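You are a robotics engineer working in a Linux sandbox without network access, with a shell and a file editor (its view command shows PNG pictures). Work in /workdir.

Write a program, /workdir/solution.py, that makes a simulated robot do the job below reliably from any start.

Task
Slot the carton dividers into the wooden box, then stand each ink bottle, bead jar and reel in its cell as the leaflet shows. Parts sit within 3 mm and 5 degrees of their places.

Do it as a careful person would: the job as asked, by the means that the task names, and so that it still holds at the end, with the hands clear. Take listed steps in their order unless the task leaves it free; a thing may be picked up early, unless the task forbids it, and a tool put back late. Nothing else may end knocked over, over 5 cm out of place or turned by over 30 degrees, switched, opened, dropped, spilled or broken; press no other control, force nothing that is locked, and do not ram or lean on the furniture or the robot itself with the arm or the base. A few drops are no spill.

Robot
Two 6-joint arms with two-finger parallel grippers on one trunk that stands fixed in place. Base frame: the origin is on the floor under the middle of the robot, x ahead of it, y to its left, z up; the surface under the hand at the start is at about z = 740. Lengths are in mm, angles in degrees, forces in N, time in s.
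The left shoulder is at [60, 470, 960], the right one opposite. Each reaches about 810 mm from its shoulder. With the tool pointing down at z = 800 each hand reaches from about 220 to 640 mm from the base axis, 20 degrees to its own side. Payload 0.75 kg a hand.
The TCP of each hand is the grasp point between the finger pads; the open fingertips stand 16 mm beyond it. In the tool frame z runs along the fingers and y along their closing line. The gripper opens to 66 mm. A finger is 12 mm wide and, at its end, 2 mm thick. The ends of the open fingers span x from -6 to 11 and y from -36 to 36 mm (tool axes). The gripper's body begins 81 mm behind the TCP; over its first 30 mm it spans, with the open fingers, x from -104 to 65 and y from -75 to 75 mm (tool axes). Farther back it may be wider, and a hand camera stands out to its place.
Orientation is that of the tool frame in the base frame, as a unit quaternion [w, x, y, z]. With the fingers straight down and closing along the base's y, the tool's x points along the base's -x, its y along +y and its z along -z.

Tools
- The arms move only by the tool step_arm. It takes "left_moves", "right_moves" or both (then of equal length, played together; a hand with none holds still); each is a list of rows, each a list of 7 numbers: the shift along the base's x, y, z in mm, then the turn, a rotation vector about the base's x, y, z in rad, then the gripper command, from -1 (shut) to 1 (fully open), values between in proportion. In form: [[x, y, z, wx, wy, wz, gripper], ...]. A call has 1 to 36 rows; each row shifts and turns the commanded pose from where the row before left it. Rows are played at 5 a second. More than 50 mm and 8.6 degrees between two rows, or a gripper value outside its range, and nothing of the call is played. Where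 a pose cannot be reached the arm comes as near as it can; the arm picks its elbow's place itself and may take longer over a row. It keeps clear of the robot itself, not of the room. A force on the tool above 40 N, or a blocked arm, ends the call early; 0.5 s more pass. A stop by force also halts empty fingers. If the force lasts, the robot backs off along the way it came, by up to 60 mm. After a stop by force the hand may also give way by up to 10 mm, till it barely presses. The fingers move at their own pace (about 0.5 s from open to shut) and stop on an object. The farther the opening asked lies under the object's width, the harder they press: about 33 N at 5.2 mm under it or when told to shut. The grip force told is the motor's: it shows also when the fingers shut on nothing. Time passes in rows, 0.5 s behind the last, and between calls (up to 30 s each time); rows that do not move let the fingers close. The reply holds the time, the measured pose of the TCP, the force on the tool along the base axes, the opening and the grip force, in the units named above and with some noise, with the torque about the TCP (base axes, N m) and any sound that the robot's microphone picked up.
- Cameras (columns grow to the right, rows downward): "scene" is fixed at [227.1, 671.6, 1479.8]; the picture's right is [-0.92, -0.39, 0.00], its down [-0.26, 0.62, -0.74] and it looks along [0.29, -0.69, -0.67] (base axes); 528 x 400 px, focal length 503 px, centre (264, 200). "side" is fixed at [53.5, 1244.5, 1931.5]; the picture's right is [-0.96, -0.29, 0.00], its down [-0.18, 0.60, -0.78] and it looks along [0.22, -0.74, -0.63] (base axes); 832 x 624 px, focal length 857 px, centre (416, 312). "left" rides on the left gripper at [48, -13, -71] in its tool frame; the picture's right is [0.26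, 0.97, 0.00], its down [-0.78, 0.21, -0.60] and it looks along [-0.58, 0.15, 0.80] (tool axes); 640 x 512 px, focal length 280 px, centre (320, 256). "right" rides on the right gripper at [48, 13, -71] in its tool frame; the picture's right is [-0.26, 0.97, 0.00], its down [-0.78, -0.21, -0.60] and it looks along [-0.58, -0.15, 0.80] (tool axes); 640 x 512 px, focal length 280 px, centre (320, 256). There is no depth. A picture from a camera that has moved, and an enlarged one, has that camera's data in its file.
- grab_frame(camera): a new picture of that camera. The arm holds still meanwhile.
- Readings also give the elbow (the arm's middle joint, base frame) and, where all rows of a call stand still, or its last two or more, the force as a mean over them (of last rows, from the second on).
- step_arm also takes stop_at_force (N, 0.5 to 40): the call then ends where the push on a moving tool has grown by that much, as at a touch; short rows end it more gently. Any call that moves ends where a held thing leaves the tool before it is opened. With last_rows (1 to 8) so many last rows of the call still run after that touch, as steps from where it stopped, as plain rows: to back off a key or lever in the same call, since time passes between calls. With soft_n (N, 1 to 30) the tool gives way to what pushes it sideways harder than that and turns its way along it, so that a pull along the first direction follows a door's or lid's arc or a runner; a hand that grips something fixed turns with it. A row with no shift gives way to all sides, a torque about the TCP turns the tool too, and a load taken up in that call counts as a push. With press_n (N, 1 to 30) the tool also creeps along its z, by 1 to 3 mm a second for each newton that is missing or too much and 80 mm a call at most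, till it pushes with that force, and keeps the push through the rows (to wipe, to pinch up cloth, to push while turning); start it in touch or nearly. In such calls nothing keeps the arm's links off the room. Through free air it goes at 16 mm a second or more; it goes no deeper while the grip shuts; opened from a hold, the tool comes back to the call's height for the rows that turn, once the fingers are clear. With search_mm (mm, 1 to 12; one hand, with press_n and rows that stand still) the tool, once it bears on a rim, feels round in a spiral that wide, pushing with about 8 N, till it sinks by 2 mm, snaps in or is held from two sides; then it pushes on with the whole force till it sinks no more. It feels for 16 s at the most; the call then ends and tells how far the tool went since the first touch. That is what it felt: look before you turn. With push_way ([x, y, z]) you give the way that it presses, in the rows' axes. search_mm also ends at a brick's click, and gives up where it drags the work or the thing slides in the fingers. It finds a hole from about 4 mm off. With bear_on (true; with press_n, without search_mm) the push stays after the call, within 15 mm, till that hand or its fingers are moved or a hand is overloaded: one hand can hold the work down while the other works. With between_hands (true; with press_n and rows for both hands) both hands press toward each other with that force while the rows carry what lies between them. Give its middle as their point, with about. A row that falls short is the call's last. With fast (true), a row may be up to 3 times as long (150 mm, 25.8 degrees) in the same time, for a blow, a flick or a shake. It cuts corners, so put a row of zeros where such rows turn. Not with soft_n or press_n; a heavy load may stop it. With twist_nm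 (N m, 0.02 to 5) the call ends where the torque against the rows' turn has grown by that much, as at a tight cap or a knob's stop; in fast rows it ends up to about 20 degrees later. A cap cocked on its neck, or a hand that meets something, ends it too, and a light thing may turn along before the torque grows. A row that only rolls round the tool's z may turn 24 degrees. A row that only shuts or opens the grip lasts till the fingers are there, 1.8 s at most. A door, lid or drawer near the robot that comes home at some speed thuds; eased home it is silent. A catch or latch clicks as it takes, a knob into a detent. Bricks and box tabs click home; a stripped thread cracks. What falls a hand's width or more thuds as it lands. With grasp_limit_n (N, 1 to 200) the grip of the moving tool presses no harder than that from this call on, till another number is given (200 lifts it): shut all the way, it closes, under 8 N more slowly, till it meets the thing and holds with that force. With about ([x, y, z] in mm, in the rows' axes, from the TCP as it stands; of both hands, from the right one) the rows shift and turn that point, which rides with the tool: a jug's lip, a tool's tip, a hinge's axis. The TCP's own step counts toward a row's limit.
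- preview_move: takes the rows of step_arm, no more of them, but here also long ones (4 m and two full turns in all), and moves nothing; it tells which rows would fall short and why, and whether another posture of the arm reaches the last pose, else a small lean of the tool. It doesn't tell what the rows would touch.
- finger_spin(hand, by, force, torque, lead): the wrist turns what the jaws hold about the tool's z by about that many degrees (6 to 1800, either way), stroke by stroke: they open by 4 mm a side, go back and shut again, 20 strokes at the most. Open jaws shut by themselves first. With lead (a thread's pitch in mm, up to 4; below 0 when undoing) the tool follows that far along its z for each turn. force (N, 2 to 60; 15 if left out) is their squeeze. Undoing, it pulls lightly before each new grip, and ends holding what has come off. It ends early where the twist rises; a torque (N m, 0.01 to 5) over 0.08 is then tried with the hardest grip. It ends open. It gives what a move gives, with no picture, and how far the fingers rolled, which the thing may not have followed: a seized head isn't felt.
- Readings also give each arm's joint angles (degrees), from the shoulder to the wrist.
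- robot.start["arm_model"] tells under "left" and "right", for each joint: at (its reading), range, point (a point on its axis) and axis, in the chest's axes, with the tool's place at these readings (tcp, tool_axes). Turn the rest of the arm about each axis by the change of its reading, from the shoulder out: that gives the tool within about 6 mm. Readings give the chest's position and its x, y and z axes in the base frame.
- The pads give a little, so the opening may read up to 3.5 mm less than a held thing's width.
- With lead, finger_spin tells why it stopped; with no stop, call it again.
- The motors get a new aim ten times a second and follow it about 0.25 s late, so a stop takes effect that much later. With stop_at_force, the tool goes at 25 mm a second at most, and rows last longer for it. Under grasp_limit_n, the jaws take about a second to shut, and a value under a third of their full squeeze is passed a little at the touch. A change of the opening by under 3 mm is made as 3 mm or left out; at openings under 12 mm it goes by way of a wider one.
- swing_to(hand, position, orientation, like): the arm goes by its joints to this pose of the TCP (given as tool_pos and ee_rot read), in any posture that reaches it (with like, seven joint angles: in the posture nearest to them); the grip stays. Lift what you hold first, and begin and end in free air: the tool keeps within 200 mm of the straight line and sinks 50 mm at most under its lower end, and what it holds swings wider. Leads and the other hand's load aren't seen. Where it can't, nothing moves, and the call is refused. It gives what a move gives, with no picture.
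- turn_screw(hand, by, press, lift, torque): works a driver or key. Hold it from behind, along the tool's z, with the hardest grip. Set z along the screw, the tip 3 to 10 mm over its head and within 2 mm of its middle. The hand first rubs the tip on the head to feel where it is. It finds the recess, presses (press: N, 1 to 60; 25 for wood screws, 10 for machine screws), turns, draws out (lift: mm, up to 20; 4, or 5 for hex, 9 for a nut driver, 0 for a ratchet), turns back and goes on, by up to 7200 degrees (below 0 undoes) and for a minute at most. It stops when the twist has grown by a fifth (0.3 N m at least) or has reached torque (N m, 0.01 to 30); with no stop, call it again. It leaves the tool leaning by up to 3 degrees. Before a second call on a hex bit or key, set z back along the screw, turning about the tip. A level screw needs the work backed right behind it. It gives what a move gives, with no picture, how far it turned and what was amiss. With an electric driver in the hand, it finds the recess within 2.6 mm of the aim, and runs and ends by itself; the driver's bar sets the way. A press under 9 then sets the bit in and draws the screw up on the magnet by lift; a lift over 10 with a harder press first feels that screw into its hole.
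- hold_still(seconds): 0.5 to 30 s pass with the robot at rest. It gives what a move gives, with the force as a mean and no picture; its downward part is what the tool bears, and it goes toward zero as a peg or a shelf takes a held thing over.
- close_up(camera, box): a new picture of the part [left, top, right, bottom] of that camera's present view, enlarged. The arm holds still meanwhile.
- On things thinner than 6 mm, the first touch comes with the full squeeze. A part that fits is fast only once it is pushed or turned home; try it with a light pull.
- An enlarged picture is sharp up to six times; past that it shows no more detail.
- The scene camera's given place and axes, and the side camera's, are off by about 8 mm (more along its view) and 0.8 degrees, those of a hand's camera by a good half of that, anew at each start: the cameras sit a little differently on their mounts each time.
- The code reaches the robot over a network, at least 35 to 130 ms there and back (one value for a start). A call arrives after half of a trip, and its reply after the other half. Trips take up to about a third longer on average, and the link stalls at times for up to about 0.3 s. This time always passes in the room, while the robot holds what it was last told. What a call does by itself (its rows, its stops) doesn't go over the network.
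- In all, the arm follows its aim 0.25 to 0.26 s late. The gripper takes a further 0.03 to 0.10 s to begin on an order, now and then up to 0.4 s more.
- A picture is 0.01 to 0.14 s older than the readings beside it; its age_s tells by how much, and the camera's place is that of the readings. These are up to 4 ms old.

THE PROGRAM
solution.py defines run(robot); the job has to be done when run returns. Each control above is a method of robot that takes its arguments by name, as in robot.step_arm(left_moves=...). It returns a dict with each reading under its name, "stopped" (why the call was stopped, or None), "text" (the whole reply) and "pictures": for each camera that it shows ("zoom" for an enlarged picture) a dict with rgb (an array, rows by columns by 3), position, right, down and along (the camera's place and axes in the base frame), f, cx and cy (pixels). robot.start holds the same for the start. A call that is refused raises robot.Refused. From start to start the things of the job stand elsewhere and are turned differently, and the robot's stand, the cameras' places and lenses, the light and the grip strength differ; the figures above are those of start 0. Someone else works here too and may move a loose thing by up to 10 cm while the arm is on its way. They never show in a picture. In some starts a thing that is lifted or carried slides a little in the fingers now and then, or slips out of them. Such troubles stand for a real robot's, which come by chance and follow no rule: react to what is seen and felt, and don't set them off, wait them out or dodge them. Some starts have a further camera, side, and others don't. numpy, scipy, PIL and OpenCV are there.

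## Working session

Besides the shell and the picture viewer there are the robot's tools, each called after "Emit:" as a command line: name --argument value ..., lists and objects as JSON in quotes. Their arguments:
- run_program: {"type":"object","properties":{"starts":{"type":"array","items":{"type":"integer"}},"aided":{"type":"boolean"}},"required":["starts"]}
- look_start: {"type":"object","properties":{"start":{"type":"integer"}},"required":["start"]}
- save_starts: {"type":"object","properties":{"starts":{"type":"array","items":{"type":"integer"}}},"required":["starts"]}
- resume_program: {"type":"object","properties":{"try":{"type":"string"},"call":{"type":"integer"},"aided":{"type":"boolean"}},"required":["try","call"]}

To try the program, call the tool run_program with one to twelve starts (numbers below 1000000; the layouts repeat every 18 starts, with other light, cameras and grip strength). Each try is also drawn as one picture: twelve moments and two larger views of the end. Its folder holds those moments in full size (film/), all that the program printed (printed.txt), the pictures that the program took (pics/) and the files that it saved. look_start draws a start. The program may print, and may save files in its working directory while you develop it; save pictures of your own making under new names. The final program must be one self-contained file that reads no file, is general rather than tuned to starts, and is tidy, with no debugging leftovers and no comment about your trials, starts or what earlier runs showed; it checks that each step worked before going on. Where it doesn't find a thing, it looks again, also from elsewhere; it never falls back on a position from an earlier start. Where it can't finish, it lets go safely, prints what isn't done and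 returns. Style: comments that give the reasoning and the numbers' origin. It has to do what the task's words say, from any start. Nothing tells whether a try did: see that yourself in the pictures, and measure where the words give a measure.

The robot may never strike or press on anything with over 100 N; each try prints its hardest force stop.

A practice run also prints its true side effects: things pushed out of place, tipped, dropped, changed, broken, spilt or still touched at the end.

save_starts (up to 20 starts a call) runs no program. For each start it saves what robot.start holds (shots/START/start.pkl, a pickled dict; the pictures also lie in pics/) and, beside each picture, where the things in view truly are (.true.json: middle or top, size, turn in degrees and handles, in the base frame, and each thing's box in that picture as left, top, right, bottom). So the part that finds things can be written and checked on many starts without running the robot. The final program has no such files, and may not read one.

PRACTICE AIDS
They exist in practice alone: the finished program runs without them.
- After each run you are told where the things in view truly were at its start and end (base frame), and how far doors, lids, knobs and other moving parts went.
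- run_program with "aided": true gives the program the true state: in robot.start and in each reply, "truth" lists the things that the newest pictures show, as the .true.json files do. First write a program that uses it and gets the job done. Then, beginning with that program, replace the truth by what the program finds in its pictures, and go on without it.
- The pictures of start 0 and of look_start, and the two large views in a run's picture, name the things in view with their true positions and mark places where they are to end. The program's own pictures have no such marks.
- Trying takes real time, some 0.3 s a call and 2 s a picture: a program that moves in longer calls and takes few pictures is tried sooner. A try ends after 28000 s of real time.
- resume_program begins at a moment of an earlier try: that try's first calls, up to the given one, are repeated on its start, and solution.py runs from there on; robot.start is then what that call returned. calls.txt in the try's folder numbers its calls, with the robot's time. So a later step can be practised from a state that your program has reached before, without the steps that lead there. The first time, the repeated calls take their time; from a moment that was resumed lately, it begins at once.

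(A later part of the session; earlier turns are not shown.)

```bash
cd /workdir && cat src/04_things.py src/05_find.py
```

```text
# ---------------------------------------------------------------- the things (sizes as measured in close-ups)

PITCH = 45.0                        # of the cells
FLOOR, RIM = 5.0, 27.0              # heights in the box, over the mat
BOX_OUTER, BOX_INNER = np.array([72.5, 95.0]), np.array([66.5, 89.0])
MOUTH = 2.9                         # half the width of the funnel that each groove and slot begins with
CARD, CARD_HEIGHT = 2.0, 22.0


def block_distance(points, middles, halves):
    d = np.abs(points[..., None, :] - middles) - halves
    return (norm(np.maximum(d, 0)) + np.minimum(d.max(-1), 0)).min(-1)


class Thing:
    """Something rigid, made of blocks. Its pose is None while nobody knows where it is."""

    def __init__(self, name, middles, halves):
        self.name, self.pose, self.home = name, None, None
        self.middles, self.halves = np.array(middles, float), np.array(halves, float)
        self.hull = corners((self.middles - self.halves).min(0), (self.middles + self.halves).max(0))
        self.middle = self.hull.mean(0)
        self.size = norm(self.hull[0] - self.middle)

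    @property
    def centre(self):
        return self.pose(self.middle)

    def distance(self, points):
        return block_distance(self.pose.local(points), self.middles, self.halves)

    def hides(self, eye, points):
        a = self.pose.local(points)[:, None]
        way = self.pose.local(eye) - a + 1e-9
        near, far = (self.middles - self.halves - 0.5 - a) / way, (self.middles + self.halves + 0.5 - a) / way
        return (np.minimum(near, far).max(-1).clip(0) < np.maximum(near, far).min(-1).clip(None, 1)).any(1)


class Box(Thing):
    """Origin on the mat under its middle, x away from the red wall."""

    def __init__(self):
        (x, y), (wide, long) = (BOX_OUTER + BOX_INNER) / 2, BOX_OUTER
        super().__init__("box", [(0, 0, FLOOR / 2), (x, 0, RIM / 2), (-x, 0, RIM / 2), (0, y, RIM / 2), (0, -y, RIM / 2)],
                         [(wide, long, FLOOR / 2)] + [(3, long, RIM / 2)] * 2 + [(wide, 3, RIM / 2)] * 2)
        self.edges = along_lines([line for x, y in (BOX_OUTER, BOX_INNER) for s in (-1, 1)
                                  for line in (((s * x, -y, RIM), (s * x, y, RIM)), ((-x, s * y, RIM), (x, s * y, RIM)))], 4)

    def outline(self, eye):
        return *self.edges, np.ones(len(self.edges[0]), bool)


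class Rack(Thing):
    """The small blocks between which a divider stands at first."""

    def __init__(self, pose):
        super().__init__("rack", [(-35, 0, 4), (35, 0, 4)], [(6.5, 8, 4)] * 2)
        self.pose = pose


class Divider(Thing):
    """Origin in the middle of its lower edge, x along it, z up."""

    def __init__(self, name, half, slots):
        super().__init__(name, [(0, 0, CARD_HEIGHT / 2)], [(half, CARD / 2, CARD_HEIGHT / 2)])
        self.half, self.slots = half, np.array(slots)
        self.skin = along_lines([((-half, 0, z), (half, 0, z)) for z in (0, CARD_HEIGHT)], 6)[0]
        lengthwise = [((-half, y, z), (half, y, z)) for y in (-1, 1) for z in (0, CARD_HEIGHT)]
        ends = [((x, y, 1), (x, y, CARD_HEIGHT - 1)) for x in (-half, half) for y in (-1, 1)]
        self.edges = [np.concatenate(part) for part in zip(along_lines(lengthwise, 4), along_lines(ends, 2))]

    def outline(self, eye):
        """The edges of those faces that the eye sees."""
        points, ways = self.edges
        toward, out = eye - points, np.sign(points - self.middle)
        faces = toward * out > 0
        return points, ways, faces[:, 1] | np.where(ways[:, 0] > 0.5, faces[:, 2], faces[:, 0])


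class Item(Thing):
    """A bottle, jar or reel. Origin in the middle of its foot, z up its axis."""

    # Drums as radius, bottom, top, and the rounding of their lower and upper edge (0: no edge to be seen).
    DRUMS = {"bottle": [(16.0, 0, 36.4, 1.6, 4.5), (10.3, 36.4, 58, 0, 1.9)],
             "jar": [(17.0, 0, 47, 2.1, 2.1)],
             "reel": [(16.0, 0, 4, 1, 0), (15.0, 4, 48, 0, 0), (16.0, 48, 52, 0, 1.1)]}

    def __init__(self, colour, kind):
        self.colour, self.kind, self.drums = colour, kind, self.DRUMS[kind]
        self.radius, self.height = self.drums[0][0], self.drums[-1][2]
        super().__init__(f"{colour} {kind}", [(0, 0, self.height / 2)], [(self.radius, self.radius, self.height / 2)])
        self.hull = self.skin = np.concatenate([ring(12) * r + Z * z for r, low, high, _, _ in self.drums for z in (low, high)])

    @property
    def stands(self):
        return self.pose.R[2, 2] > 0.9

    def distance(self, points):
        p = self.pose.local(points)
        d = np.array([np.stack([norm(p[..., :2]) - r, np.abs(p[..., 2] - (low + high) / 2) - (high - low) / 2], -1)
                      for r, low, high, _, _ in self.drums])
        return (norm(np.maximum(d, 0)) + np.minimum(d.max(-1), 0)).min(0)

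    def hides(self, eye, points):
        way = unit(eye - points)
        nearest = ((self.centre - points) * way).sum(1)
        steps = np.clip(nearest[:, None] + np.arange(-24, 25, 4), 0, norm(eye - points)[:, None])
        return self.distance(points[:, None] + steps[..., None] * way[:, None]).min(1) < 1

    def outline(self, eye, n=32):
        """Where the lines of sight graze the drums' sides and rounded edges."""
        off_axis, toward = np.hypot(eye[0], eye[1]), rot_z(np.arctan2(eye[1], eye[0]))
        out, parts = ring(n) @ toward.T, []
        for r, low, high, below, above in self.drums:
            for z, rounding, up in ((low, below, -1), (high, above, 1)):
                if rounding:
                    core = out * (r - rounding) + Z * (z - up * rounding)
                    outward, upward = ((eye - core) * out).sum(1), (eye[2] - core[:, 2]) * up
                    slope = np.arctan2(-outward * np.sign(upward), np.abs(upward))[:, None]
                    ends = np.pi / 2 if z in (0, self.height) else 0.6     # a shoulder goes on into the neck
                    parts.append((core + rounding * (out * np.cos(slope) + Z * up * np.sin(slope)),
                                  out @ rot_z(np.pi / 2).T, (slope[:, 0] > 0) & (slope[:, 0] < ends)))
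            heights = np.arange(low + (8 if low else 3), high - 3, 100 / n)
            for side in (-1, 1):
                graze = toward @ rot_z(side * np.arccos(min(r / (off_axis + 1e-9), 1)))[:, 0]
                parts.append((graze * r + np.outer(heights, Z), np.outer(heights > 0, Z), (heights > 0) & (off_axis > 1.5 * r)))
        return [np.concatenate(part) for part in zip(*parts)]


def ring(n):
    a = np.arange(n) * 2 * np.pi / n
    return np.stack([np.cos(a), np.sin(a), np.zeros(n)], 1)


def outline_at(thing, pose, view, *options):
    points, ways, facing = thing.outline(pose.local(view.pose.p), *options)
    return pose(points), ways @ pose.R.T, facing


# The leaflet's view from above: the far row first, each row from the left as seen from the red wall.
LEAFLET = [("bottle", ("red", "yellow", "green", "blue")),
           ("jar", ("pink", "teal", "purple", "orange")),
           ("reel", ("white", "brown", "grey", "black"))]


class Scene:
    """All that is on the table, as far as it is known."""

    def __init__(self, mat):
        self.mat, self.box = mat, Box()
        self.dividers, self.items, self.racks = [], [], []
        for x in (0.5, -0.5):
            self.dividers.append(Divider("long divider", 91.5, (-PITCH, 0, PITCH)))
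            self.dividers[-1].home = Pose([x * PITCH, 0, FLOOR], rot_z(-np.pi / 2))
        for y in (-1, 0, 1):
            self.dividers.append(Divider("short divider", 69.0, (-PITCH / 2, PITCH / 2)))
            self.dividers[-1].home = Pose([0, y * PITCH, FLOOR])
        for row, (kind, colours) in enumerate(LEAFLET):
            for column, colour in enumerate(colours):
                self.items.append(Item(colour, kind))
                self.items[-1].home = Pose([(1 - row) * PITCH, (1.5 - column) * PITCH, FLOOR])

    def things(self, *but):
        return [t for t in [self.box] + self.dividers + self.items if t.pose is not None and t not in but]

    def off_mat(self, points):
        return (np.abs(self.mat.local(points)[..., :2]) - MAT_HALF).max(-1)

    def ground(self, points):
        return np.where(self.off_mat(points) < 0, MAT_Z, TABLE_Z)

    def in_sight(self, *but):
        def test(view, points):
            free, middle = np.ones(len(points), bool), points.mean(0)
            way, size = unit(view.pose.p - middle), norm(points - middle).max()
            for thing in self.things(*but):
                if norm(np.cross(thing.centre - middle, way)) < thing.size + size:
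                    free &= ~thing.hides(view.pose.p, points)
            return free
        return test

    def distance(self, points, *but, most=30.0):
        """How near each point comes to a thing."""
        d = np.full(len(points), most)
        for thing in self.things(*but) + self.racks:
            near = norm(points - thing.centre) < thing.size + most
            if near.any():
                d[near] = np.minimum(d[near], thing.distance(points[near]))
        return d

    def over_ground(self, points):
        """How near each point comes to the table or the mat."""
        beside, over = self.off_mat(points), points[..., 2] - MAT_Z
        return np.minimum(np.hypot(beside.clip(0), over.clip(0)) + np.maximum(beside, over).clip(None, 0),
                          points[..., 2] - TABLE_Z)


# ---------------------------------------------------------------- finding the things

# Median colours under the light of MAT_COLOUR.
COLOURS = {"red": (130, 32, 23), "yellow": (214, 157, 43), "green": (46, 85, 42), "blue": (43, 56, 108),
           "pink": (212, 145, 164), "teal": (58, 106, 96), "purple": (110, 70, 116), "orange": (175, 92, 37),
           "white": (190, 169, 151), "brown": (95, 57, 38), "grey": (115, 105, 99), "black": (57, 50, 48),
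           "long divider": (42, 62, 55), "short divider": (120, 87, 33), "wood": (225, 180, 125), "wall": (160, 58, 48)}
TOP_LEVELS = {"white": 5.52, "grey": 5.08, "black": 4.22}
SHADES = np.array([[1, 0, 1 / 3], [-1, 1, 1 / 3], [0, -1, 1 / 3]], np.float32)     # to two tints and a level


def colour_match(log, colour, light):
    """From 0 to 1. Shade changes the level much, sheen the saturation, but neither changes the hue."""
    plain = np.log(np.array(COLOURS[colour]) + 8)
    burnt = np.minimum(plain + 0.3, np.log(255 + 8) - light)        # its lit side in an overexposed picture
    seen, gap = (log - np.float32(light)) @ SHADES, np.inf
    for own in np.float32([plain, burnt] if (burnt < plain + 0.25).any() else [plain]) @ SHADES:
        d, strength = seen - own, norm(own[:2])
        hue = unit(own[:2] + 1e-6)
        gap = np.minimum(gap, ((d[..., 0] * hue[0] + d[..., 1] * hue[1]) / (0.04 + 0.27 * strength)) ** 2
                         + ((d[..., 0] * hue[1] - d[..., 1] * hue[0]) / (0.04 + 0.07 * strength)) ** 2
                         + (d[..., 2] / 0.36) ** 2)
    return np.clip(1.4 - gap / 8, 0, 1)


def lying(heading):
    """Axes of an item on its side, with its top toward the heading."""
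    return rot_z(heading) @ rot_y(np.pi / 2)


def fit_on_ground(scene, thing, pose, views, mm, reaches, rise=1e-3):
    """Refine the pose of a thing that rests on something level. Gives the pose and the fit."""
    centre = Pose(pose(thing.middle), pose.R)

    def placed(x):
        return centre.nudged(np.r_[x[:3], 0, 0, x[3]]) @ Pose(-thing.middle)
    fit = fit_edges(lambda x, view: outline_at(thing, placed(x), view), [mm, mm, rise, mm / thing.size],
                    views, reaches, scene.in_sight(thing))
    return placed(fit.x), fit


def shade_fits(scene, item, pose, views):
    """White, grey and black differ by level alone. That is told best where the item is lit as the mat is."""
    if item.colour not in TOP_LEVELS:
        return True
    if pose.R[2, 2] > 0.5:
        points = pose(ring(12) * 8 + Z * item.height)
    else:
        points = pose(np.outer(np.linspace(6, item.height - 6, 12), Z)) + Z * (item.radius - 1)
    gaps = np.zeros(len(TOP_LEVELS))
    for view in views:
        uv = view.px(points)
        use = view.shows(uv) & scene.in_sight(item)(view, points)
        if use.sum() > 5:
            expected = np.minimum(np.array(list(TOP_LEVELS.values())) + view.light.mean(), np.log(255))
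            gaps += (expected - np.median(sample(view.log, uv[use]).mean(1))) ** 2 * max(unit(view.pose.p - points[0])[2] - 0.2, 0)
    return gaps[list(TOP_LEVELS).index(item.colour)] <= gaps.min()


def rim_score(item, pose, views, mm, shifts=np.zeros((1, 3))):
    """For the pose under each shift: the share of its outline with its colour inside and another outside."""
    total, shown, centre = np.zeros(len(shifts)), 5.0, pose(item.middle)
    for view in views:
        weight = np.clip(2 - norm(centre - view.pose.p) / 320, 0, 1)
        if weight > 0 and view.inside(view.px(centre), -60):
            points, ways, facing = outline_at(item, pose, view, 16)
            points, out = points[facing], unit(np.cross(ways, view.pose.p - points))[facing]
            out *= mm * np.sign(dot(points - centre, out))[:, None]
            within, outside = view.px(np.stack([points - out, points + out])[:, None] + shifts[:, None])
            use, colour = view.shows(within) * view.shows(outside) * weight, sample(view.smooth, within)
            step = np.clip((norm(colour - sample(view.smooth, outside)) - 0.05) / 0.25, 0, 1)
            total, shown = total + dot(use * step, colour_match(colour, item.colour, view.light)), shown + use.sum(1)
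    return total / shown


class Finder:
    """Searches located pictures. Colours, laid on a chart of the table, tell where; outlines decide."""

    CELL = 2.5

    def __init__(self, scene, views):
        self.scene, self.views, self.layers = scene, views, {}
        x, y = np.meshgrid(np.arange(-330, 270, self.CELL), np.arange(-540, 540, self.CELL), indexing="ij")
        self.places = scene.mat(np.stack([x, y, 0 * x], -1))
        self.places[..., 2] = scene.ground(self.places)

    def layer(self, height):
        """For each picture: where the chart's places at that height are in it, and how much it counts there."""
        if height not in self.layers:
            points = self.places + Z * height
            self.layers[height] = [(uv, view.shows(uv) * np.clip(2 - norm(points - view.pose.p) / 320, 0, 1))
                                   for view in self.views for uv in [view.px(points).astype(np.float32)]]
        return self.layers[height]

    def chart(self, height, judge):
        total, weights = np.zeros(self.places.shape[:2], np.float32), 0.1
        for (uv, weight), view in zip(self.layer(height), self.views):
            total[weight > 0] += judge(view, uv[weight > 0]) * weight[weight > 0]
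            weights = weights + weight
        return np.float32(total / weights)

    def colour_chart(self, colour, height):
        return self.chart(height, lambda view, uv: colour_match(sample(view.smooth, uv), colour, view.light))

    def best_match(self, patterns, yaws):
        """Lay patterns (chart, points, weight) on their charts: the best score and yaw at each place."""
        best, best_yaw, half = np.full(self.places.shape[:2], -9.0), np.zeros(self.places.shape[:2]), 56
        for yaw in yaws:
            score = 0
            for chart, points, weight in patterns:
                kernel = np.zeros((2 * half + 1, 2 * half + 1), np.float32)
                np.add.at(kernel, tuple(np.round(points @ rot_z(yaw).T / self.CELL + half).astype(int).T[:2]), weight / len(points))
                score = score + cv2.filter2D(chart, -1, kernel, borderType=cv2.BORDER_CONSTANT)
            best_yaw[score > best] = yaw
            best = np.maximum(best, score)
        return best, best_yaw

    def peaks(self, score, yaw, count, least):
        for _ in range(count):
            at = np.unravel_index(score.argmax(), score.shape)
            if score[at] > least:
                yield Pose(self.places[at], self.scene.mat.R @ rot_z(yaw[at]))
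            score = np.where(norm(self.places - self.places[at]) < 20, -9, score)

    def box(self):
        box, (x, y) = self.scene.box, (BOX_OUTER + BOX_INNER) / 2
        front = along_lines([((-x, -y, 0), (-x, y, 0))], 4)[0]
        others = along_lines([((x, -y, 0), (x, y, 0)), ((-x, y, 0), (x, y, 0)), ((-x, -y, 0), (x, -y, 0))], 4)[0]
        paler = self.chart(RIM, lambda view, uv: (sample(view.smooth, uv) - view.light - MAT_COLOUR)[:, 0] > 0.2)
        wood = self.colour_chart("wood", RIM) * paler
        patterns = [(self.colour_chart("wall", RIM), front, 1.0),
                    (wood, np.r_[others, others * 1.1], np.repeat([2.0, -2.0], len(others)))]
        for pose in self.peaks(*self.best_match(patterns, np.arange(-180, 180, 3) * DEG), 3, 0.5):
            pose, fit = fit_on_ground(self.scene, box, pose, self.views, 3, (4, 3, 2))
            if fit.share > 0.6 and fit.hits > 150:
                box.pose = pose
                return

    def dividers(self, wanted):
        for name in {d.name for d in wanted}:
            left = [d for d in wanted if d.name == name]
            half = left[0].half
            line = np.outer(np.arange(-half - 14, half + 15, 2), X)
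            chart = (self.colour_chart(name, 10) + self.colour_chart(name, 19)) * (self.scene.off_mat(self.places) < 0)
            weight = np.r_[np.where(np.abs(line[:, 0]) < half, 1.5, -1.5), np.full(2 * len(line), -0.4)]
            match = self.best_match([(chart, np.r_[line, line + 9 * Y, line - 9 * Y], weight)], np.arange(-180, 0, 2) * DEG)
            for pose in self.peaks(*match, 20, 0.2):
                if left and self.scene.distance(pose([left[0].middle]))[0] > 3:
                    # The two edges of its top are easily mistaken for each other, hence several starts.
                    pose = fit_on_ground(self.scene, left[0], pose, self.views, 3, (6, 3))[0]
                    pose, fit = max((fit_on_ground(self.scene, left[0], pose @ Pose(y * Y), self.views, 2, (2, 2))
                                     for y in (-CARD, 0, CARD)), key=lambda found: found[1].hits)
                    if fit.share > 0.6 and fit.hits > 40 and fit.spread[:2].max() < 1:
                        left.pop().pose = pose

    def guesses(self, item, likely, attitudes):
        """The best few poses on the likely cells of the chart, which are taken tile by tile."""
        cells, found = np.argwhere(likely), []
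        tiles = cells[:, 0] // 16 * 1000 + cells[:, 1] // 16
        for tile in np.unique(tiles):
            places = self.places[tuple(cells[tiles == tile].T)]
            for R in attitudes:
                rise = item.height / 2 if R[2, 2] > 0.5 else item.radius
                pose = Pose(places.mean(0) + Z * rise - R @ item.middle, R)
                score = rim_score(item, pose, self.views, 2.5, places - places.mean(0))
                found.append((score.max(), pose.shifted(places[score.argmax()] - places.mean(0))))
        return [pose for score, pose in sorted(found, key=lambda f: -f[0])[:4] if score > 0.3]

    def judged(self, item, pose):
        pose, fit = fit_on_ground(self.scene, item, pose, self.views, 3, (6, 3, 2))
        if self.scene.distance(pose([item.middle]), item)[0] < 12 or not shade_fits(self.scene, item, pose, self.views):
            return 0, pose
        return (fit.hits / (fit.shown + 8) + rim_score(item, pose, self.views, 1.5)[0]) / 2, pose

    def items(self, wanted, enough=0.6):
        steps = {view: blur(norm(view.smooth - blur(view.smooth, 2.5)), 9) for view in self.views}
        near_edges = self.chart(16, lambda view, uv: sample(steps[view], uv) > 0.016)       # even surfaces give 0.01
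        for item in sorted(wanted, key=lambda item: item.kind == "reel"):
            # Standing or lying, an item fills a ball 16 mm over the ground.
            chart = blur(self.colour_chart(item.colour, 16), 2.5) * (near_edges > 0.4)
            likely = chart > max(0.3, 0.6 * chart.max())
            likely[likely] = self.scene.distance(self.places[likely] + 16 * Z, item) > 10
            best = (0, None)
            turn = 360 if item.kind == "bottle" else 180
            for attitudes in ([np.eye(3)], [lying(a * DEG) for a in range(0, turn, 15)]):
                if best[0] < 0.75:
                    best = max([best] + [self.judged(item, pose) for pose in self.guesses(item, likely, attitudes)],
                               key=lambda found: found[0])
                likely[::2] = likely[:, ::2] = False
            item.score = best[0]  #DEV
            if best[0] > enough:
                item.pose = best[1]
```

```bash
cd /workdir && cat src/06_plan.py src/07_hands.py
```

```text
# ---------------------------------------------------------------- planning

PAD = np.array([2.85, 0, 9.0])      # where the fingers bear on a thing: near their tips, as they toe in
CRUISE = MAT_Z + FLOOR + 58 + 20    # nothing travels lower than 20 mm over a bottle in the box
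GAPE = 7.0                          # room between each finger and the thing it is about to take
LET_GO = 3.5                        # and the thing that it has let go
REGRASP = 6.0                       # what one more pick and place weighs against an awkward posture

# The gripper's body in the tool frame: rail, palm, the large camera housing, the hand camera.
BODY = np.array([[(-26, -50, -100), (26, 50, -62)], [(-26, -75, -104), (26, 75, -81)], [(-36, -45, -200), (36, 45, -100)],
                 [(-111, -23, -140), (-30, 23, -92)], [(36, -24, -100), (65, 24, -68)]], float)
BODY_POINTS = np.concatenate([list(itertools.product(*[np.linspace(a, b, int((b - a) / 22) + 2) for a, b in block.T]))
                              for block in BODY])
_back = np.array([0, 3, 6, 10, 14, 19, 25, 32, 40, 50, 62.0])      # from the fingertip
FINGER_POINTS = np.concatenate([
    np.c_[np.maximum(-2.04 - 0.364 * _back, -24) * (1 - t) + (7.74 + 0.197 * _back) * t, y, 15.4 - _back]
    for t in (0, 0.33, 0.67, 1) for y in (0.102 * _back, 2.04 + 0.446 * _back)])


def finger_points(opening):
    return np.concatenate([on_finger(FINGER_POINTS, side, opening) for side in (-1, 1)])


def beyond(value, easy, limit):
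    """A cost that is 0 up to the easy value, 4 at the limit, and infinite past it."""
    t = np.clip((value - easy) / (limit - easy), 0, None)
    return np.where(t > 1, np.inf, 4 * t * t)


def posture_cost(q):
    """Keeps off the joints' ends, and off a stretched arm and a straight wrist, where the arm is erratic."""
    q = np.moveaxis(q, -1, 0) / DEG
    return (np.maximum(beyond(q[2] - STRAIGHT / DEG, 42, 16), beyond(q[1], 55, 69.8)) + beyond(q[2], 140, 165)
            + beyond(np.abs(q[3]), 80, 150) + beyond(q[4], 35, 13) + beyond(q[4], 105, 123) + beyond(np.abs(q[5]), 160, 172))


def room_cost(scene, tool, opening, *but):
    """How tight it is around the hand."""
    fingers, body = tool(finger_points(opening)), tool(BODY_POINTS)
    x, y, z = scene.mat.local(body).T
    easel = np.maximum(MAT_HALF[0] + 20 + 0.4 * z - x, np.abs(y) - 200)     # the leaflet leans behind the mat
    return (beyond(scene.distance(fingers, *but).min(), 7, 1.5) + beyond(scene.over_ground(fingers).min(), 5, 1.5)
            + beyond(min(scene.distance(body, *but).min(), scene.over_ground(body).min(), easel.min()), 22, 3))


def arm_balls(arm, q):
    """Middles and radii of balls that cover the forearm, the hand and what it holds."""
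    joints, tool = arm.chain.frames(q + arm.errors[:6])[0] + arm.errors[12:], arm.true_pose(q)
    hand = np.r_[BODY_POINTS, finger_points(arm.opening)[::5]]
    if arm.held:
        hand = np.r_[hand, arm.hold(arm.held.skin)]
    return np.r_[np.linspace(joints[2], joints[3], 8), tool(hand)], np.r_[np.full(8, 45), np.full(len(hand), 3)]


def gap_between(balls, others):
    return (cdist(balls[0], others[0]) - balls[1][:, None] - others[1]).min()


class Grasp:
    """The tool's pose in a thing's frame, the thing's width there, and a cost for its drawbacks."""

    def __init__(self, tool, width, cost=0.0):
        self.tool, self.width, self.cost = tool, width, cost


def grasps_of(thing):
    def grasp(point, lean, flipped, width, cost):
        # The camera looks 37 degrees ahead of the fingers, so a flipped, leaning hand sees from above.
        R = tool_axes(0, lean * DEG, flipped)
        poor_view = ((min(lean, 50) - 10) / 40) ** 2 if flipped else (min(lean, 50) / 45) ** 2
        return Grasp(Pose(point - R @ PAD, R), width, cost + poor_view)
    if isinstance(thing, Divider):
        # Between the slots, and 5 mm under the top edge, so that the tips stay over the rack's blocks.
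        return [grasp([x, 0, CARD_HEIGHT - 5], lean, flipped, CARD, (x / 50) ** 2)
                for x in np.r_[thing.slots[0] - 19, thing.slots[:-1] + PITCH / 2, thing.slots[-1] + 19]
                for lean in range(0, 46, 5) for flipped in (False, True)]
    top, body = 2 * thing.drums[-1][0], 2 * thing.radius
    return ([grasp(Z * (thing.height - (7.5 if thing.kind == "bottle" else 11)), lean, flipped, top, 0)
             for lean in range(0, 61, 4) for flipped in (False, True)]
            + [grasp(Z * (thing.height - 4), lean, False, top, 1) for lean in range(40, 65, 3)]
            + [grasp(Z * 26, lean, flipped, body, 1.5) for lean in [*range(36, 60, 4), *range(60, 141, 10)] for flipped in (False, True)])


class Place:
    """A pose for a thing, with the cost of each arm, spin of the thing and grasp for holding it there."""

    def __init__(self, pose, cost=0.0, gape=GAPE):
        self.pose, self.cost, self.gape = pose, cost, gape

    def tabulate(self, scene, arms, thing, grasps):
        self.scene, self.thing, self.grasps = scene, thing, grasps
        upright = self.pose.R[2, 2] > 0.5
        spins = [0, 180] if isinstance(thing, Divider) else range(0, 360, 6) if upright else [0, -10, 10, -20, 20]
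        self.axes = np.array([self.pose.R @ rot_z(spin * DEG) for spin in spins])
        self.tools = Pose(self.pose.p + np.einsum("sij,gj->sgi", self.axes, [g.tool.p for g in grasps]),
                          self.axes[:, None] @ np.array([g.tool.R for g in grasps]))
        self.table = np.array([np.maximum(*[posture_cost(arm.rough_joints(self.tools.shifted(Z * z))) for z in (0, 60)])
                               for arm in arms])
        self.table[:, self.tools.R[..., 2, 2] > -0.4] = np.inf
        if not upright:
            # Held far from its middle, a lying item would swivel in the fingers.
            self.table += (np.array(spins)[:, None] / 12) ** 2 + [9 * (g.tool(PAD)[2] > 32) for g in grasps]
        self.checked = ~np.isfinite(self.table)

    def tool(self, spin, grasp):
        return Pose(self.tools.p[spin, grasp], self.tools.R[spin, grasp])

    def check(self, arm, grasp):
        """Room is dear to work out, so it is only added where a plan leads. Tells whether it was all in."""
        costs, was_in = self.table[arm, :, grasp], True
        while not self.checked[arm, costs.argmin(), grasp]:
            spin, was_in = costs.argmin(), False
            costs[spin] += room_cost(self.scene, self.tool(spin, grasp), self.grasps[grasp].width + 2 * self.gape, self.thing)
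            self.checked[arm, spin, grasp] = True
        return was_in

    def best(self, arm, grasp):
        return Pose(self.pose.p, self.axes[self.table[arm, :, grasp].argmin()])


class Hop:
    """One pick and place: the thing's pose at both ends, spun as the grasp needs it, and the whole plan's cost."""

    def __init__(self, arm, grasp, start, end, last, cost):
        self.arm, self.grasp, self.start, self.end, self.last, self.cost = arm, grasp, start, end, last, cost


def resting_places(scene, item):
    """Free spots to put an item down between two grasps: on the mat, or on the bare table in front of it."""
    spots = scene.mat(list(itertools.product(range(-230, 71, 10), range(-320, 321, 10), [0])))
    spots[:, 2] = scene.ground(spots)
    room = scene.distance(spots + 4 * Z, item, most=70.0)
    room = np.minimum(room, np.minimum(np.abs(scene.off_mat(spots)) * 1.5, 70))
    cost = beyond(room, 65, 32) / 2 + 0.7 * (scene.off_mat(spots) > 0) + np.abs(spots[:, 1]) / 1000
    places, beds = [], 0
    while np.isfinite(cost.min()) and len(places) < 16 + 12 * beds:
        best = cost.argmin()
        places.append(Place(Pose(spots[best]), cost[best]))
        if not item.stands and room[best] > 50 and beds < 4:
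            beds += 1
            places += [Place(Pose(spots[best] + Z * item.radius - R @ item.middle, R), cost[best] + 1)
                       for R in map(lying, np.arange(12) * 30 * DEG)]
        cost[norm(spots - spots[best]) < 65] = np.inf
    return places


def cheapest_hop(scene, arms, thing, places, direct=True):
    """The first hop on the cheapest way from the first place to the last, or None."""
    holder = next((arm for arm in arms if arm.held is thing), None)
    grasps = grasps_of(thing) + ([Grasp(holder.hold.inv(), holder.width)] if holder else [])
    for place in places:
        place.tabulate(scene, arms, thing, grasps)
    if holder:
        places[0].table[:], places[0].checked[:] = np.inf, True
        places[0].table[arms.index(holder), 0, -1] = 0
    own, stay = np.tile([g.cost for g in grasps], len(arms)), np.array([p.cost + REGRASP for p in places])
    costs = np.array([p.table.min(1).ravel() for p in places])
    hops = (costs[:, None] + costs + own).min(2)
    while True:
        hops[0, -1] = hops[0, -1] if direct else np.inf
        to_go = np.r_[np.full(len(places) - 1, np.inf), 0]
        for _ in range(4):
            to_go[:-1] = (hops + stay + to_go)[:-1, 1:].min(1)
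        if not np.isfinite(to_go[0]):
            return None
        way, here, changed = [], 0, set()
        while here < len(places) - 1:
            there = 1 + (hops[here] + stay + to_go)[1:].argmin()
            arm, grasp = divmod((costs[here] + costs[there] + own).argmin(), len(grasps))
            changed |= {i for i in (here, there) if not places[i].check(arm, grasp)}
            way.append((arm, grasp, there))
            here = there
        if not changed:
            arm, grasp, there = way[0]
            return Hop(arms[arm], grasps[grasp], places[0].best(arm, grasp), places[there].best(arm, grasp),
                       len(way) == 1, to_go[0] - REGRASP)
        for i in changed:
            costs[i] = places[i].table.min(1).ravel()
            hops[i] = hops[:, i] = (costs[i] + costs + own).min(1)


def plan_item(scene, arms, item, direct=True):
    """The next hop toward the item's cell: straight there if that is easy, else by way of resting places."""
    ends = [Place(item.pose), Place(scene.box.pose @ item.home, gape=LET_GO)]
    hop = cheapest_hop(scene, arms, item, ends) if direct else None
    if hop is None or hop.cost > REGRASP:
        hop = cheapest_hop(scene, arms, item, ends[:1] + resting_places(scene, item) + ends[1:], direct)
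    return hop


def viewpoints(scene, arm, target, distance, tilt=20, turn=0):
    """Tool poses that show the target in the free upper part of the picture, and the grid too; best first."""
    found, toward = [], target - arm.chain.shoulder
    for swing, lean in itertools.product(range(-90, 91, 15), range(-20, 45, 8)):
        R = tool_axes(np.arctan2(toward[1], toward[0]) + (turn + swing) * DEG * arm.sign, lean * DEG)
        sight = R @ arm.mount.R @ unit(np.array([0, -0.45, 1]))
        tool = Pose(target - sight * distance - R @ arm.mount.p, R)
        grid = (tool @ arm.mount).local(scene.mat(GRID_AT[::5]))
        x, y = (grid[:, :2] / grid[:, 2:].clip(1)).T
        seen = (grid[:, 2] < 450) & (np.abs(y) < 0.9) & (np.abs(x) < np.where(y < -0.3, 1.1, 0.35))
        cost = (posture_cost(arm.rough_joints(tool)) + ((np.arccos(-sight[2]) / DEG - tilt) / 20) ** 2 + (swing / 40) ** 2
                + beyond(seen.sum(), 35, 4) + beyond(tool(BODY_POINTS)[:, 2].min(), CRUISE + 20, CRUISE))
        if np.isfinite(cost) and tool.p[2] > CRUISE + 16:
            found.append((cost, tool))
    return [tool for _, tool in sorted(found, key=lambda f: f[0])]


# ---------------------------------------------------------------- looking, moving, taking and letting go

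class Hands:
    """Both arms in the scene."""

    def __init__(self, robot, scene):
        self.robot, self.scene = robot, scene
        self.arms = [Arm(robot, "left"), Arm(robot, "right")]

    def other(self, arm):
        return self.arms[arm is self.arms[0]]

    def nearest(self, point):
        return sorted(self.arms, key=lambda arm: norm(point - arm.errors[12:] - arm.chain.shoulder))

    # -- looking

    def look(self, arm):
        """A picture from the hand, located by the mat's grid or, failing that, by the box."""
        view, practice = arm.picture(), len(arm.samples)
        expected = view.pose  #DEV
        self.carry_along()
        cover = view.hidden.copy()
        for thing in self.scene.things():
            view.paint(cover, thing.pose(thing.hull))
        # How far the arm's model may be off shrinks as it learns from more postures.
        mm, rad = (16, 0.05) if practice == 0 else (5, 0.02) if practice < 4 else (3, 0.01)
        info = locate_view(view, self.scene.mat, cover, mm, rad)
        if info is not None:
            arm.light = view.light
        elif practice >= 4 and self.scene.box.pose:
            info = self.locate_by_box(view)
        if info is not None:
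            view.pose = arm.learn(view.pose, info)
        by = "-" if info is None else "grid" if view.light is arm.light else "box"  #DEV
        view.light, view.located = arm.light, info is not None
        self.hide_other_hand(arm, view)
        self.carry_along()
        noteview(self, arm, view, by=by, moved=view.pose.minus(expected))  #DEV
        return view

    def zoom(self, arm, whole, thing):
        view = arm.close_up(whole, thing.pose(thing.hull))
        self.hide_other_hand(arm, view)
        noteview(self, arm, view, zoom=True)  #DEV
        return view

    def hide_other_hand(self, arm, view):
        other = self.other(arm)
        for points in [corners(*block) for block in BODY] + [on_finger(FINGER_HULL, s, other.opening) for s in (-1, 1)]:
            view.paint(view.hidden, other.pose(points))

    def carry_along(self):
        for arm in self.arms:
            if arm.held:
                arm.held.pose = arm.pose @ arm.hold

    def locate_by_box(self, view):
        box = self.scene.box
        fit = fit_edges(lambda x, v: outline_at(box, v.pose @ v.pose.nudged(x).inv() @ box.pose, v),
                        [1.0] * 3 + [0.004] * 3, [view], (4, 2, 2), self.scene.in_sight(box))
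        if fit.hits < 30 or fit.share < 0.6:
            return None
        view.pose = view.pose.nudged(fit.x)
        return fit.info

    def look_at(self, arm, target, distance, tilt=20, turn=0, beside=False):
        """Go where the target shows well, and look. Beside the other arm, that one must stay where it is."""
        for tool in viewpoints(self.scene, arm, target, distance, tilt, turn)[:25]:
            if not beside or self.arms_gap(arm, self.route(arm, tool)) > 25:
                self.travel(arm, tool, None if arm.held else OPEN)
                return self.look(arm)
        return None

    # -- moving

    def lowest(self, arm, pose):
        points = np.r_[BODY_POINTS, finger_points(OPEN)]
        return pose(np.r_[points, arm.hold(arm.held.hull)] if arm.held else points)[:, 2].min()

    def raised(self, arm, pose, height=CRUISE):
        return pose.shifted(Z * max(0, height - self.lowest(arm, pose)))

    def route(self, arm, goal):
        """Joint readings for the way straight up, across by the joints, and down to the goal or to cruise height."""
        for height in CRUISE + np.array([0, 20, 45, 80]):
            up = []
            if self.lowest(arm, arm.pose) < height - 5:
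                up = arm.straight(arm.pose, arm.q, self.raised(arm, arm.pose, height), 18)
                up += up[-1:]       # the arm trails its aim by a row, and would cut the corner
            over = self.raised(arm, goal, height)
            across = arm.between(up[-1] if up else arm.q, arm.joints(over), 40, 7.5 * DEG)
            if min(self.lowest(arm, arm.true_pose(q)) for q in across) > CRUISE - 6:
                break
        return up + across + (arm.straight(over, across[-1], self.raised(arm, goal), 18) if height > CRUISE else [])

    def arms_gap(self, arm, path):
        others = arm_balls(self.other(arm), self.other(arm).q)
        return min(gap_between(arm_balls(arm, q), others) for q in path)

    def travel(self, arm, goal, opening=None):
        """To the goal, or to cruise height over it. The fingers go to the opening once they are clear."""
        path = self.route(arm, goal)
        if self.arms_gap(arm, path + [arm.joints(goal)]) < 25:
            self.park(self.other(arm))
        self.check(arm, arm.follow(path, opening=opening))

    def park(self, arm):
        """Draw the hand back toward its own shoulder, which is always away from the other arm."""
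        out = unit((arm.pose.p - arm.chain.shoulder) * [1, 1, 0])
        heading = np.clip(np.arctan2(out[1], out[0]), -20 * DEG, 20 * DEG)
        rest = Pose(arm.chain.shoulder + rot_z(heading) @ [330, 0, 20], tool_axes(heading, 0))
        self.check(arm, arm.follow(self.route(arm, rest)))

    def check(self, arm, stopped):
        self.carry_along()
        if arm.held and not self.has_it(arm):
            raise Failed(f"the {arm.held.name} slipped out of the {arm.hand} hand")
        if stopped:
            raise Failed(f"the {arm.hand} arm was stopped: {stopped}")

    def has_it(self, arm):
        """The pads give, so the opening reads up to 3.5 mm under a thing's width."""
        return arm.width - 5 < arm.opening < arm.width + 2.5

    def move(self, arm, goal, mm=12.0):
        self.check(arm, arm.line(goal, mm))

    def rise(self, arm):
        self.move(arm, self.raised(arm, arm.pose), 14)

    # -- taking and letting go

    def refit(self, thing, view, mm=2.5):
        """Correct a resting thing's pose from a near picture. Tells whether it is there."""
        scale = view.f / norm(thing.centre - view.pose.p)
        pose, fit = fit_on_ground(self.scene, thing, thing.pose, [view], mm, (max(3, 1.5 * mm * scale), 4, 2, 2),
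                                  0.3 if view.located else 1.0)
        there = fit.share > 0.5 and fit.hits > 12
        say("  refit", thing.name, view.located, pose(thing.middle) - thing.centre, fit.share, fit.shown)  #DEV
        if there:
            thing.pose = pose
        return there

    def measure_hold(self, arm, views, spread):
        """Correct the held thing's pose in the tool. It may have slid along the pads or swivelled between them."""
        thing, tool = arm.held, arm.pose

        def fitted(start):
            def held(x):
                return Pose(PAD).nudged(start + x) @ Pose(-PAD) @ arm.hold
            fit = fit_edges(lambda x, view: outline_at(thing, tool @ held(x), view), spread, views, (8, 4, 2, 2),
                            self.scene.in_sight(thing))
            return fit.hits / (fit.shown + 10), held(fit.x), start + fit.x
        best = fitted(np.zeros(6))
        down = -tool.R[2] * [1, 0, 1]
        for mm, degrees in ((4, 0), (0, 7), (0, -7), (8, 0), (4, 15), (4, -15), (0, 28), (0, -28), (0, 42), (0, -42)):
            if best[0] < 0.7:
                other = fitted(np.r_[mm * down, 0, degrees * DEG, 0])
                best = other if other[0] > best[0] + 0.05 else best
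        say("  hold", thing.name, best[0], best[2][:3], best[2][3:] / DEG, "opening", arm.opening)  #DEV
        if best[0] > 0.4:
            arm.hold = best[1]
            self.carry_along()
        return best[0] > 0.4

    def shut(self, arm, thing, width):
        tool = arm.pose
        arm.set_grip(width + 5, width + 1, 0)
        arm.width = width
        say("  shut", width, arm.opening, arm.squeeze)  #DEV
        if not self.has_it(arm):
            arm.set_grip(width + 2 * GAPE)
            raise Failed(f"the {arm.hand} hand missed the {thing.name}")
        # The fingers push the thing to their middle.
        hold = tool.inv() @ thing.pose
        pinched = hold.local(PAD) * ([1, 0, 1] if isinstance(thing, Divider) else Z)
        arm.held, arm.hold = thing, hold.shifted(-Y * hold(pinched)[1])

    def take(self, thing, hop):
        arm, grasp = hop.arm, hop.grasp
        relative = thing.pose.inv() @ hop.start @ grasp.tool
        self.travel(arm, thing.pose @ relative, OPEN)
        for near in (False, True):
            if not self.refit(thing, self.look(arm), 0.7 if isinstance(thing, Divider) else 2.5):
                raise Failed(f"the {thing.name} is no longer where it was")
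            if not near:
                self.check(arm, arm.line(self.raised(arm, thing.pose @ relative, CRUISE - 12), opening=grasp.width + 2 * GAPE))
                self.move(arm, (thing.pose @ relative).shifted(2 * Z), 9)
        arm.settle(thing.pose @ relative, limits(0.9, 1.8, 1.2), PAD, 5)
        say("  at grasp", arm.miss(thing.pose @ relative, PAD) * [1, 1, 1, 57.3, 57.3, 57.3])  #DEV
        self.shut(arm, thing, grasp.width)
        self.rise(arm)

    def let_go(self, arm):
        self.carry_along()
        arm.held = None
        arm.set_grip(arm.width - 3, arm.width + 1, arm.width + 2 * LET_GO)
```

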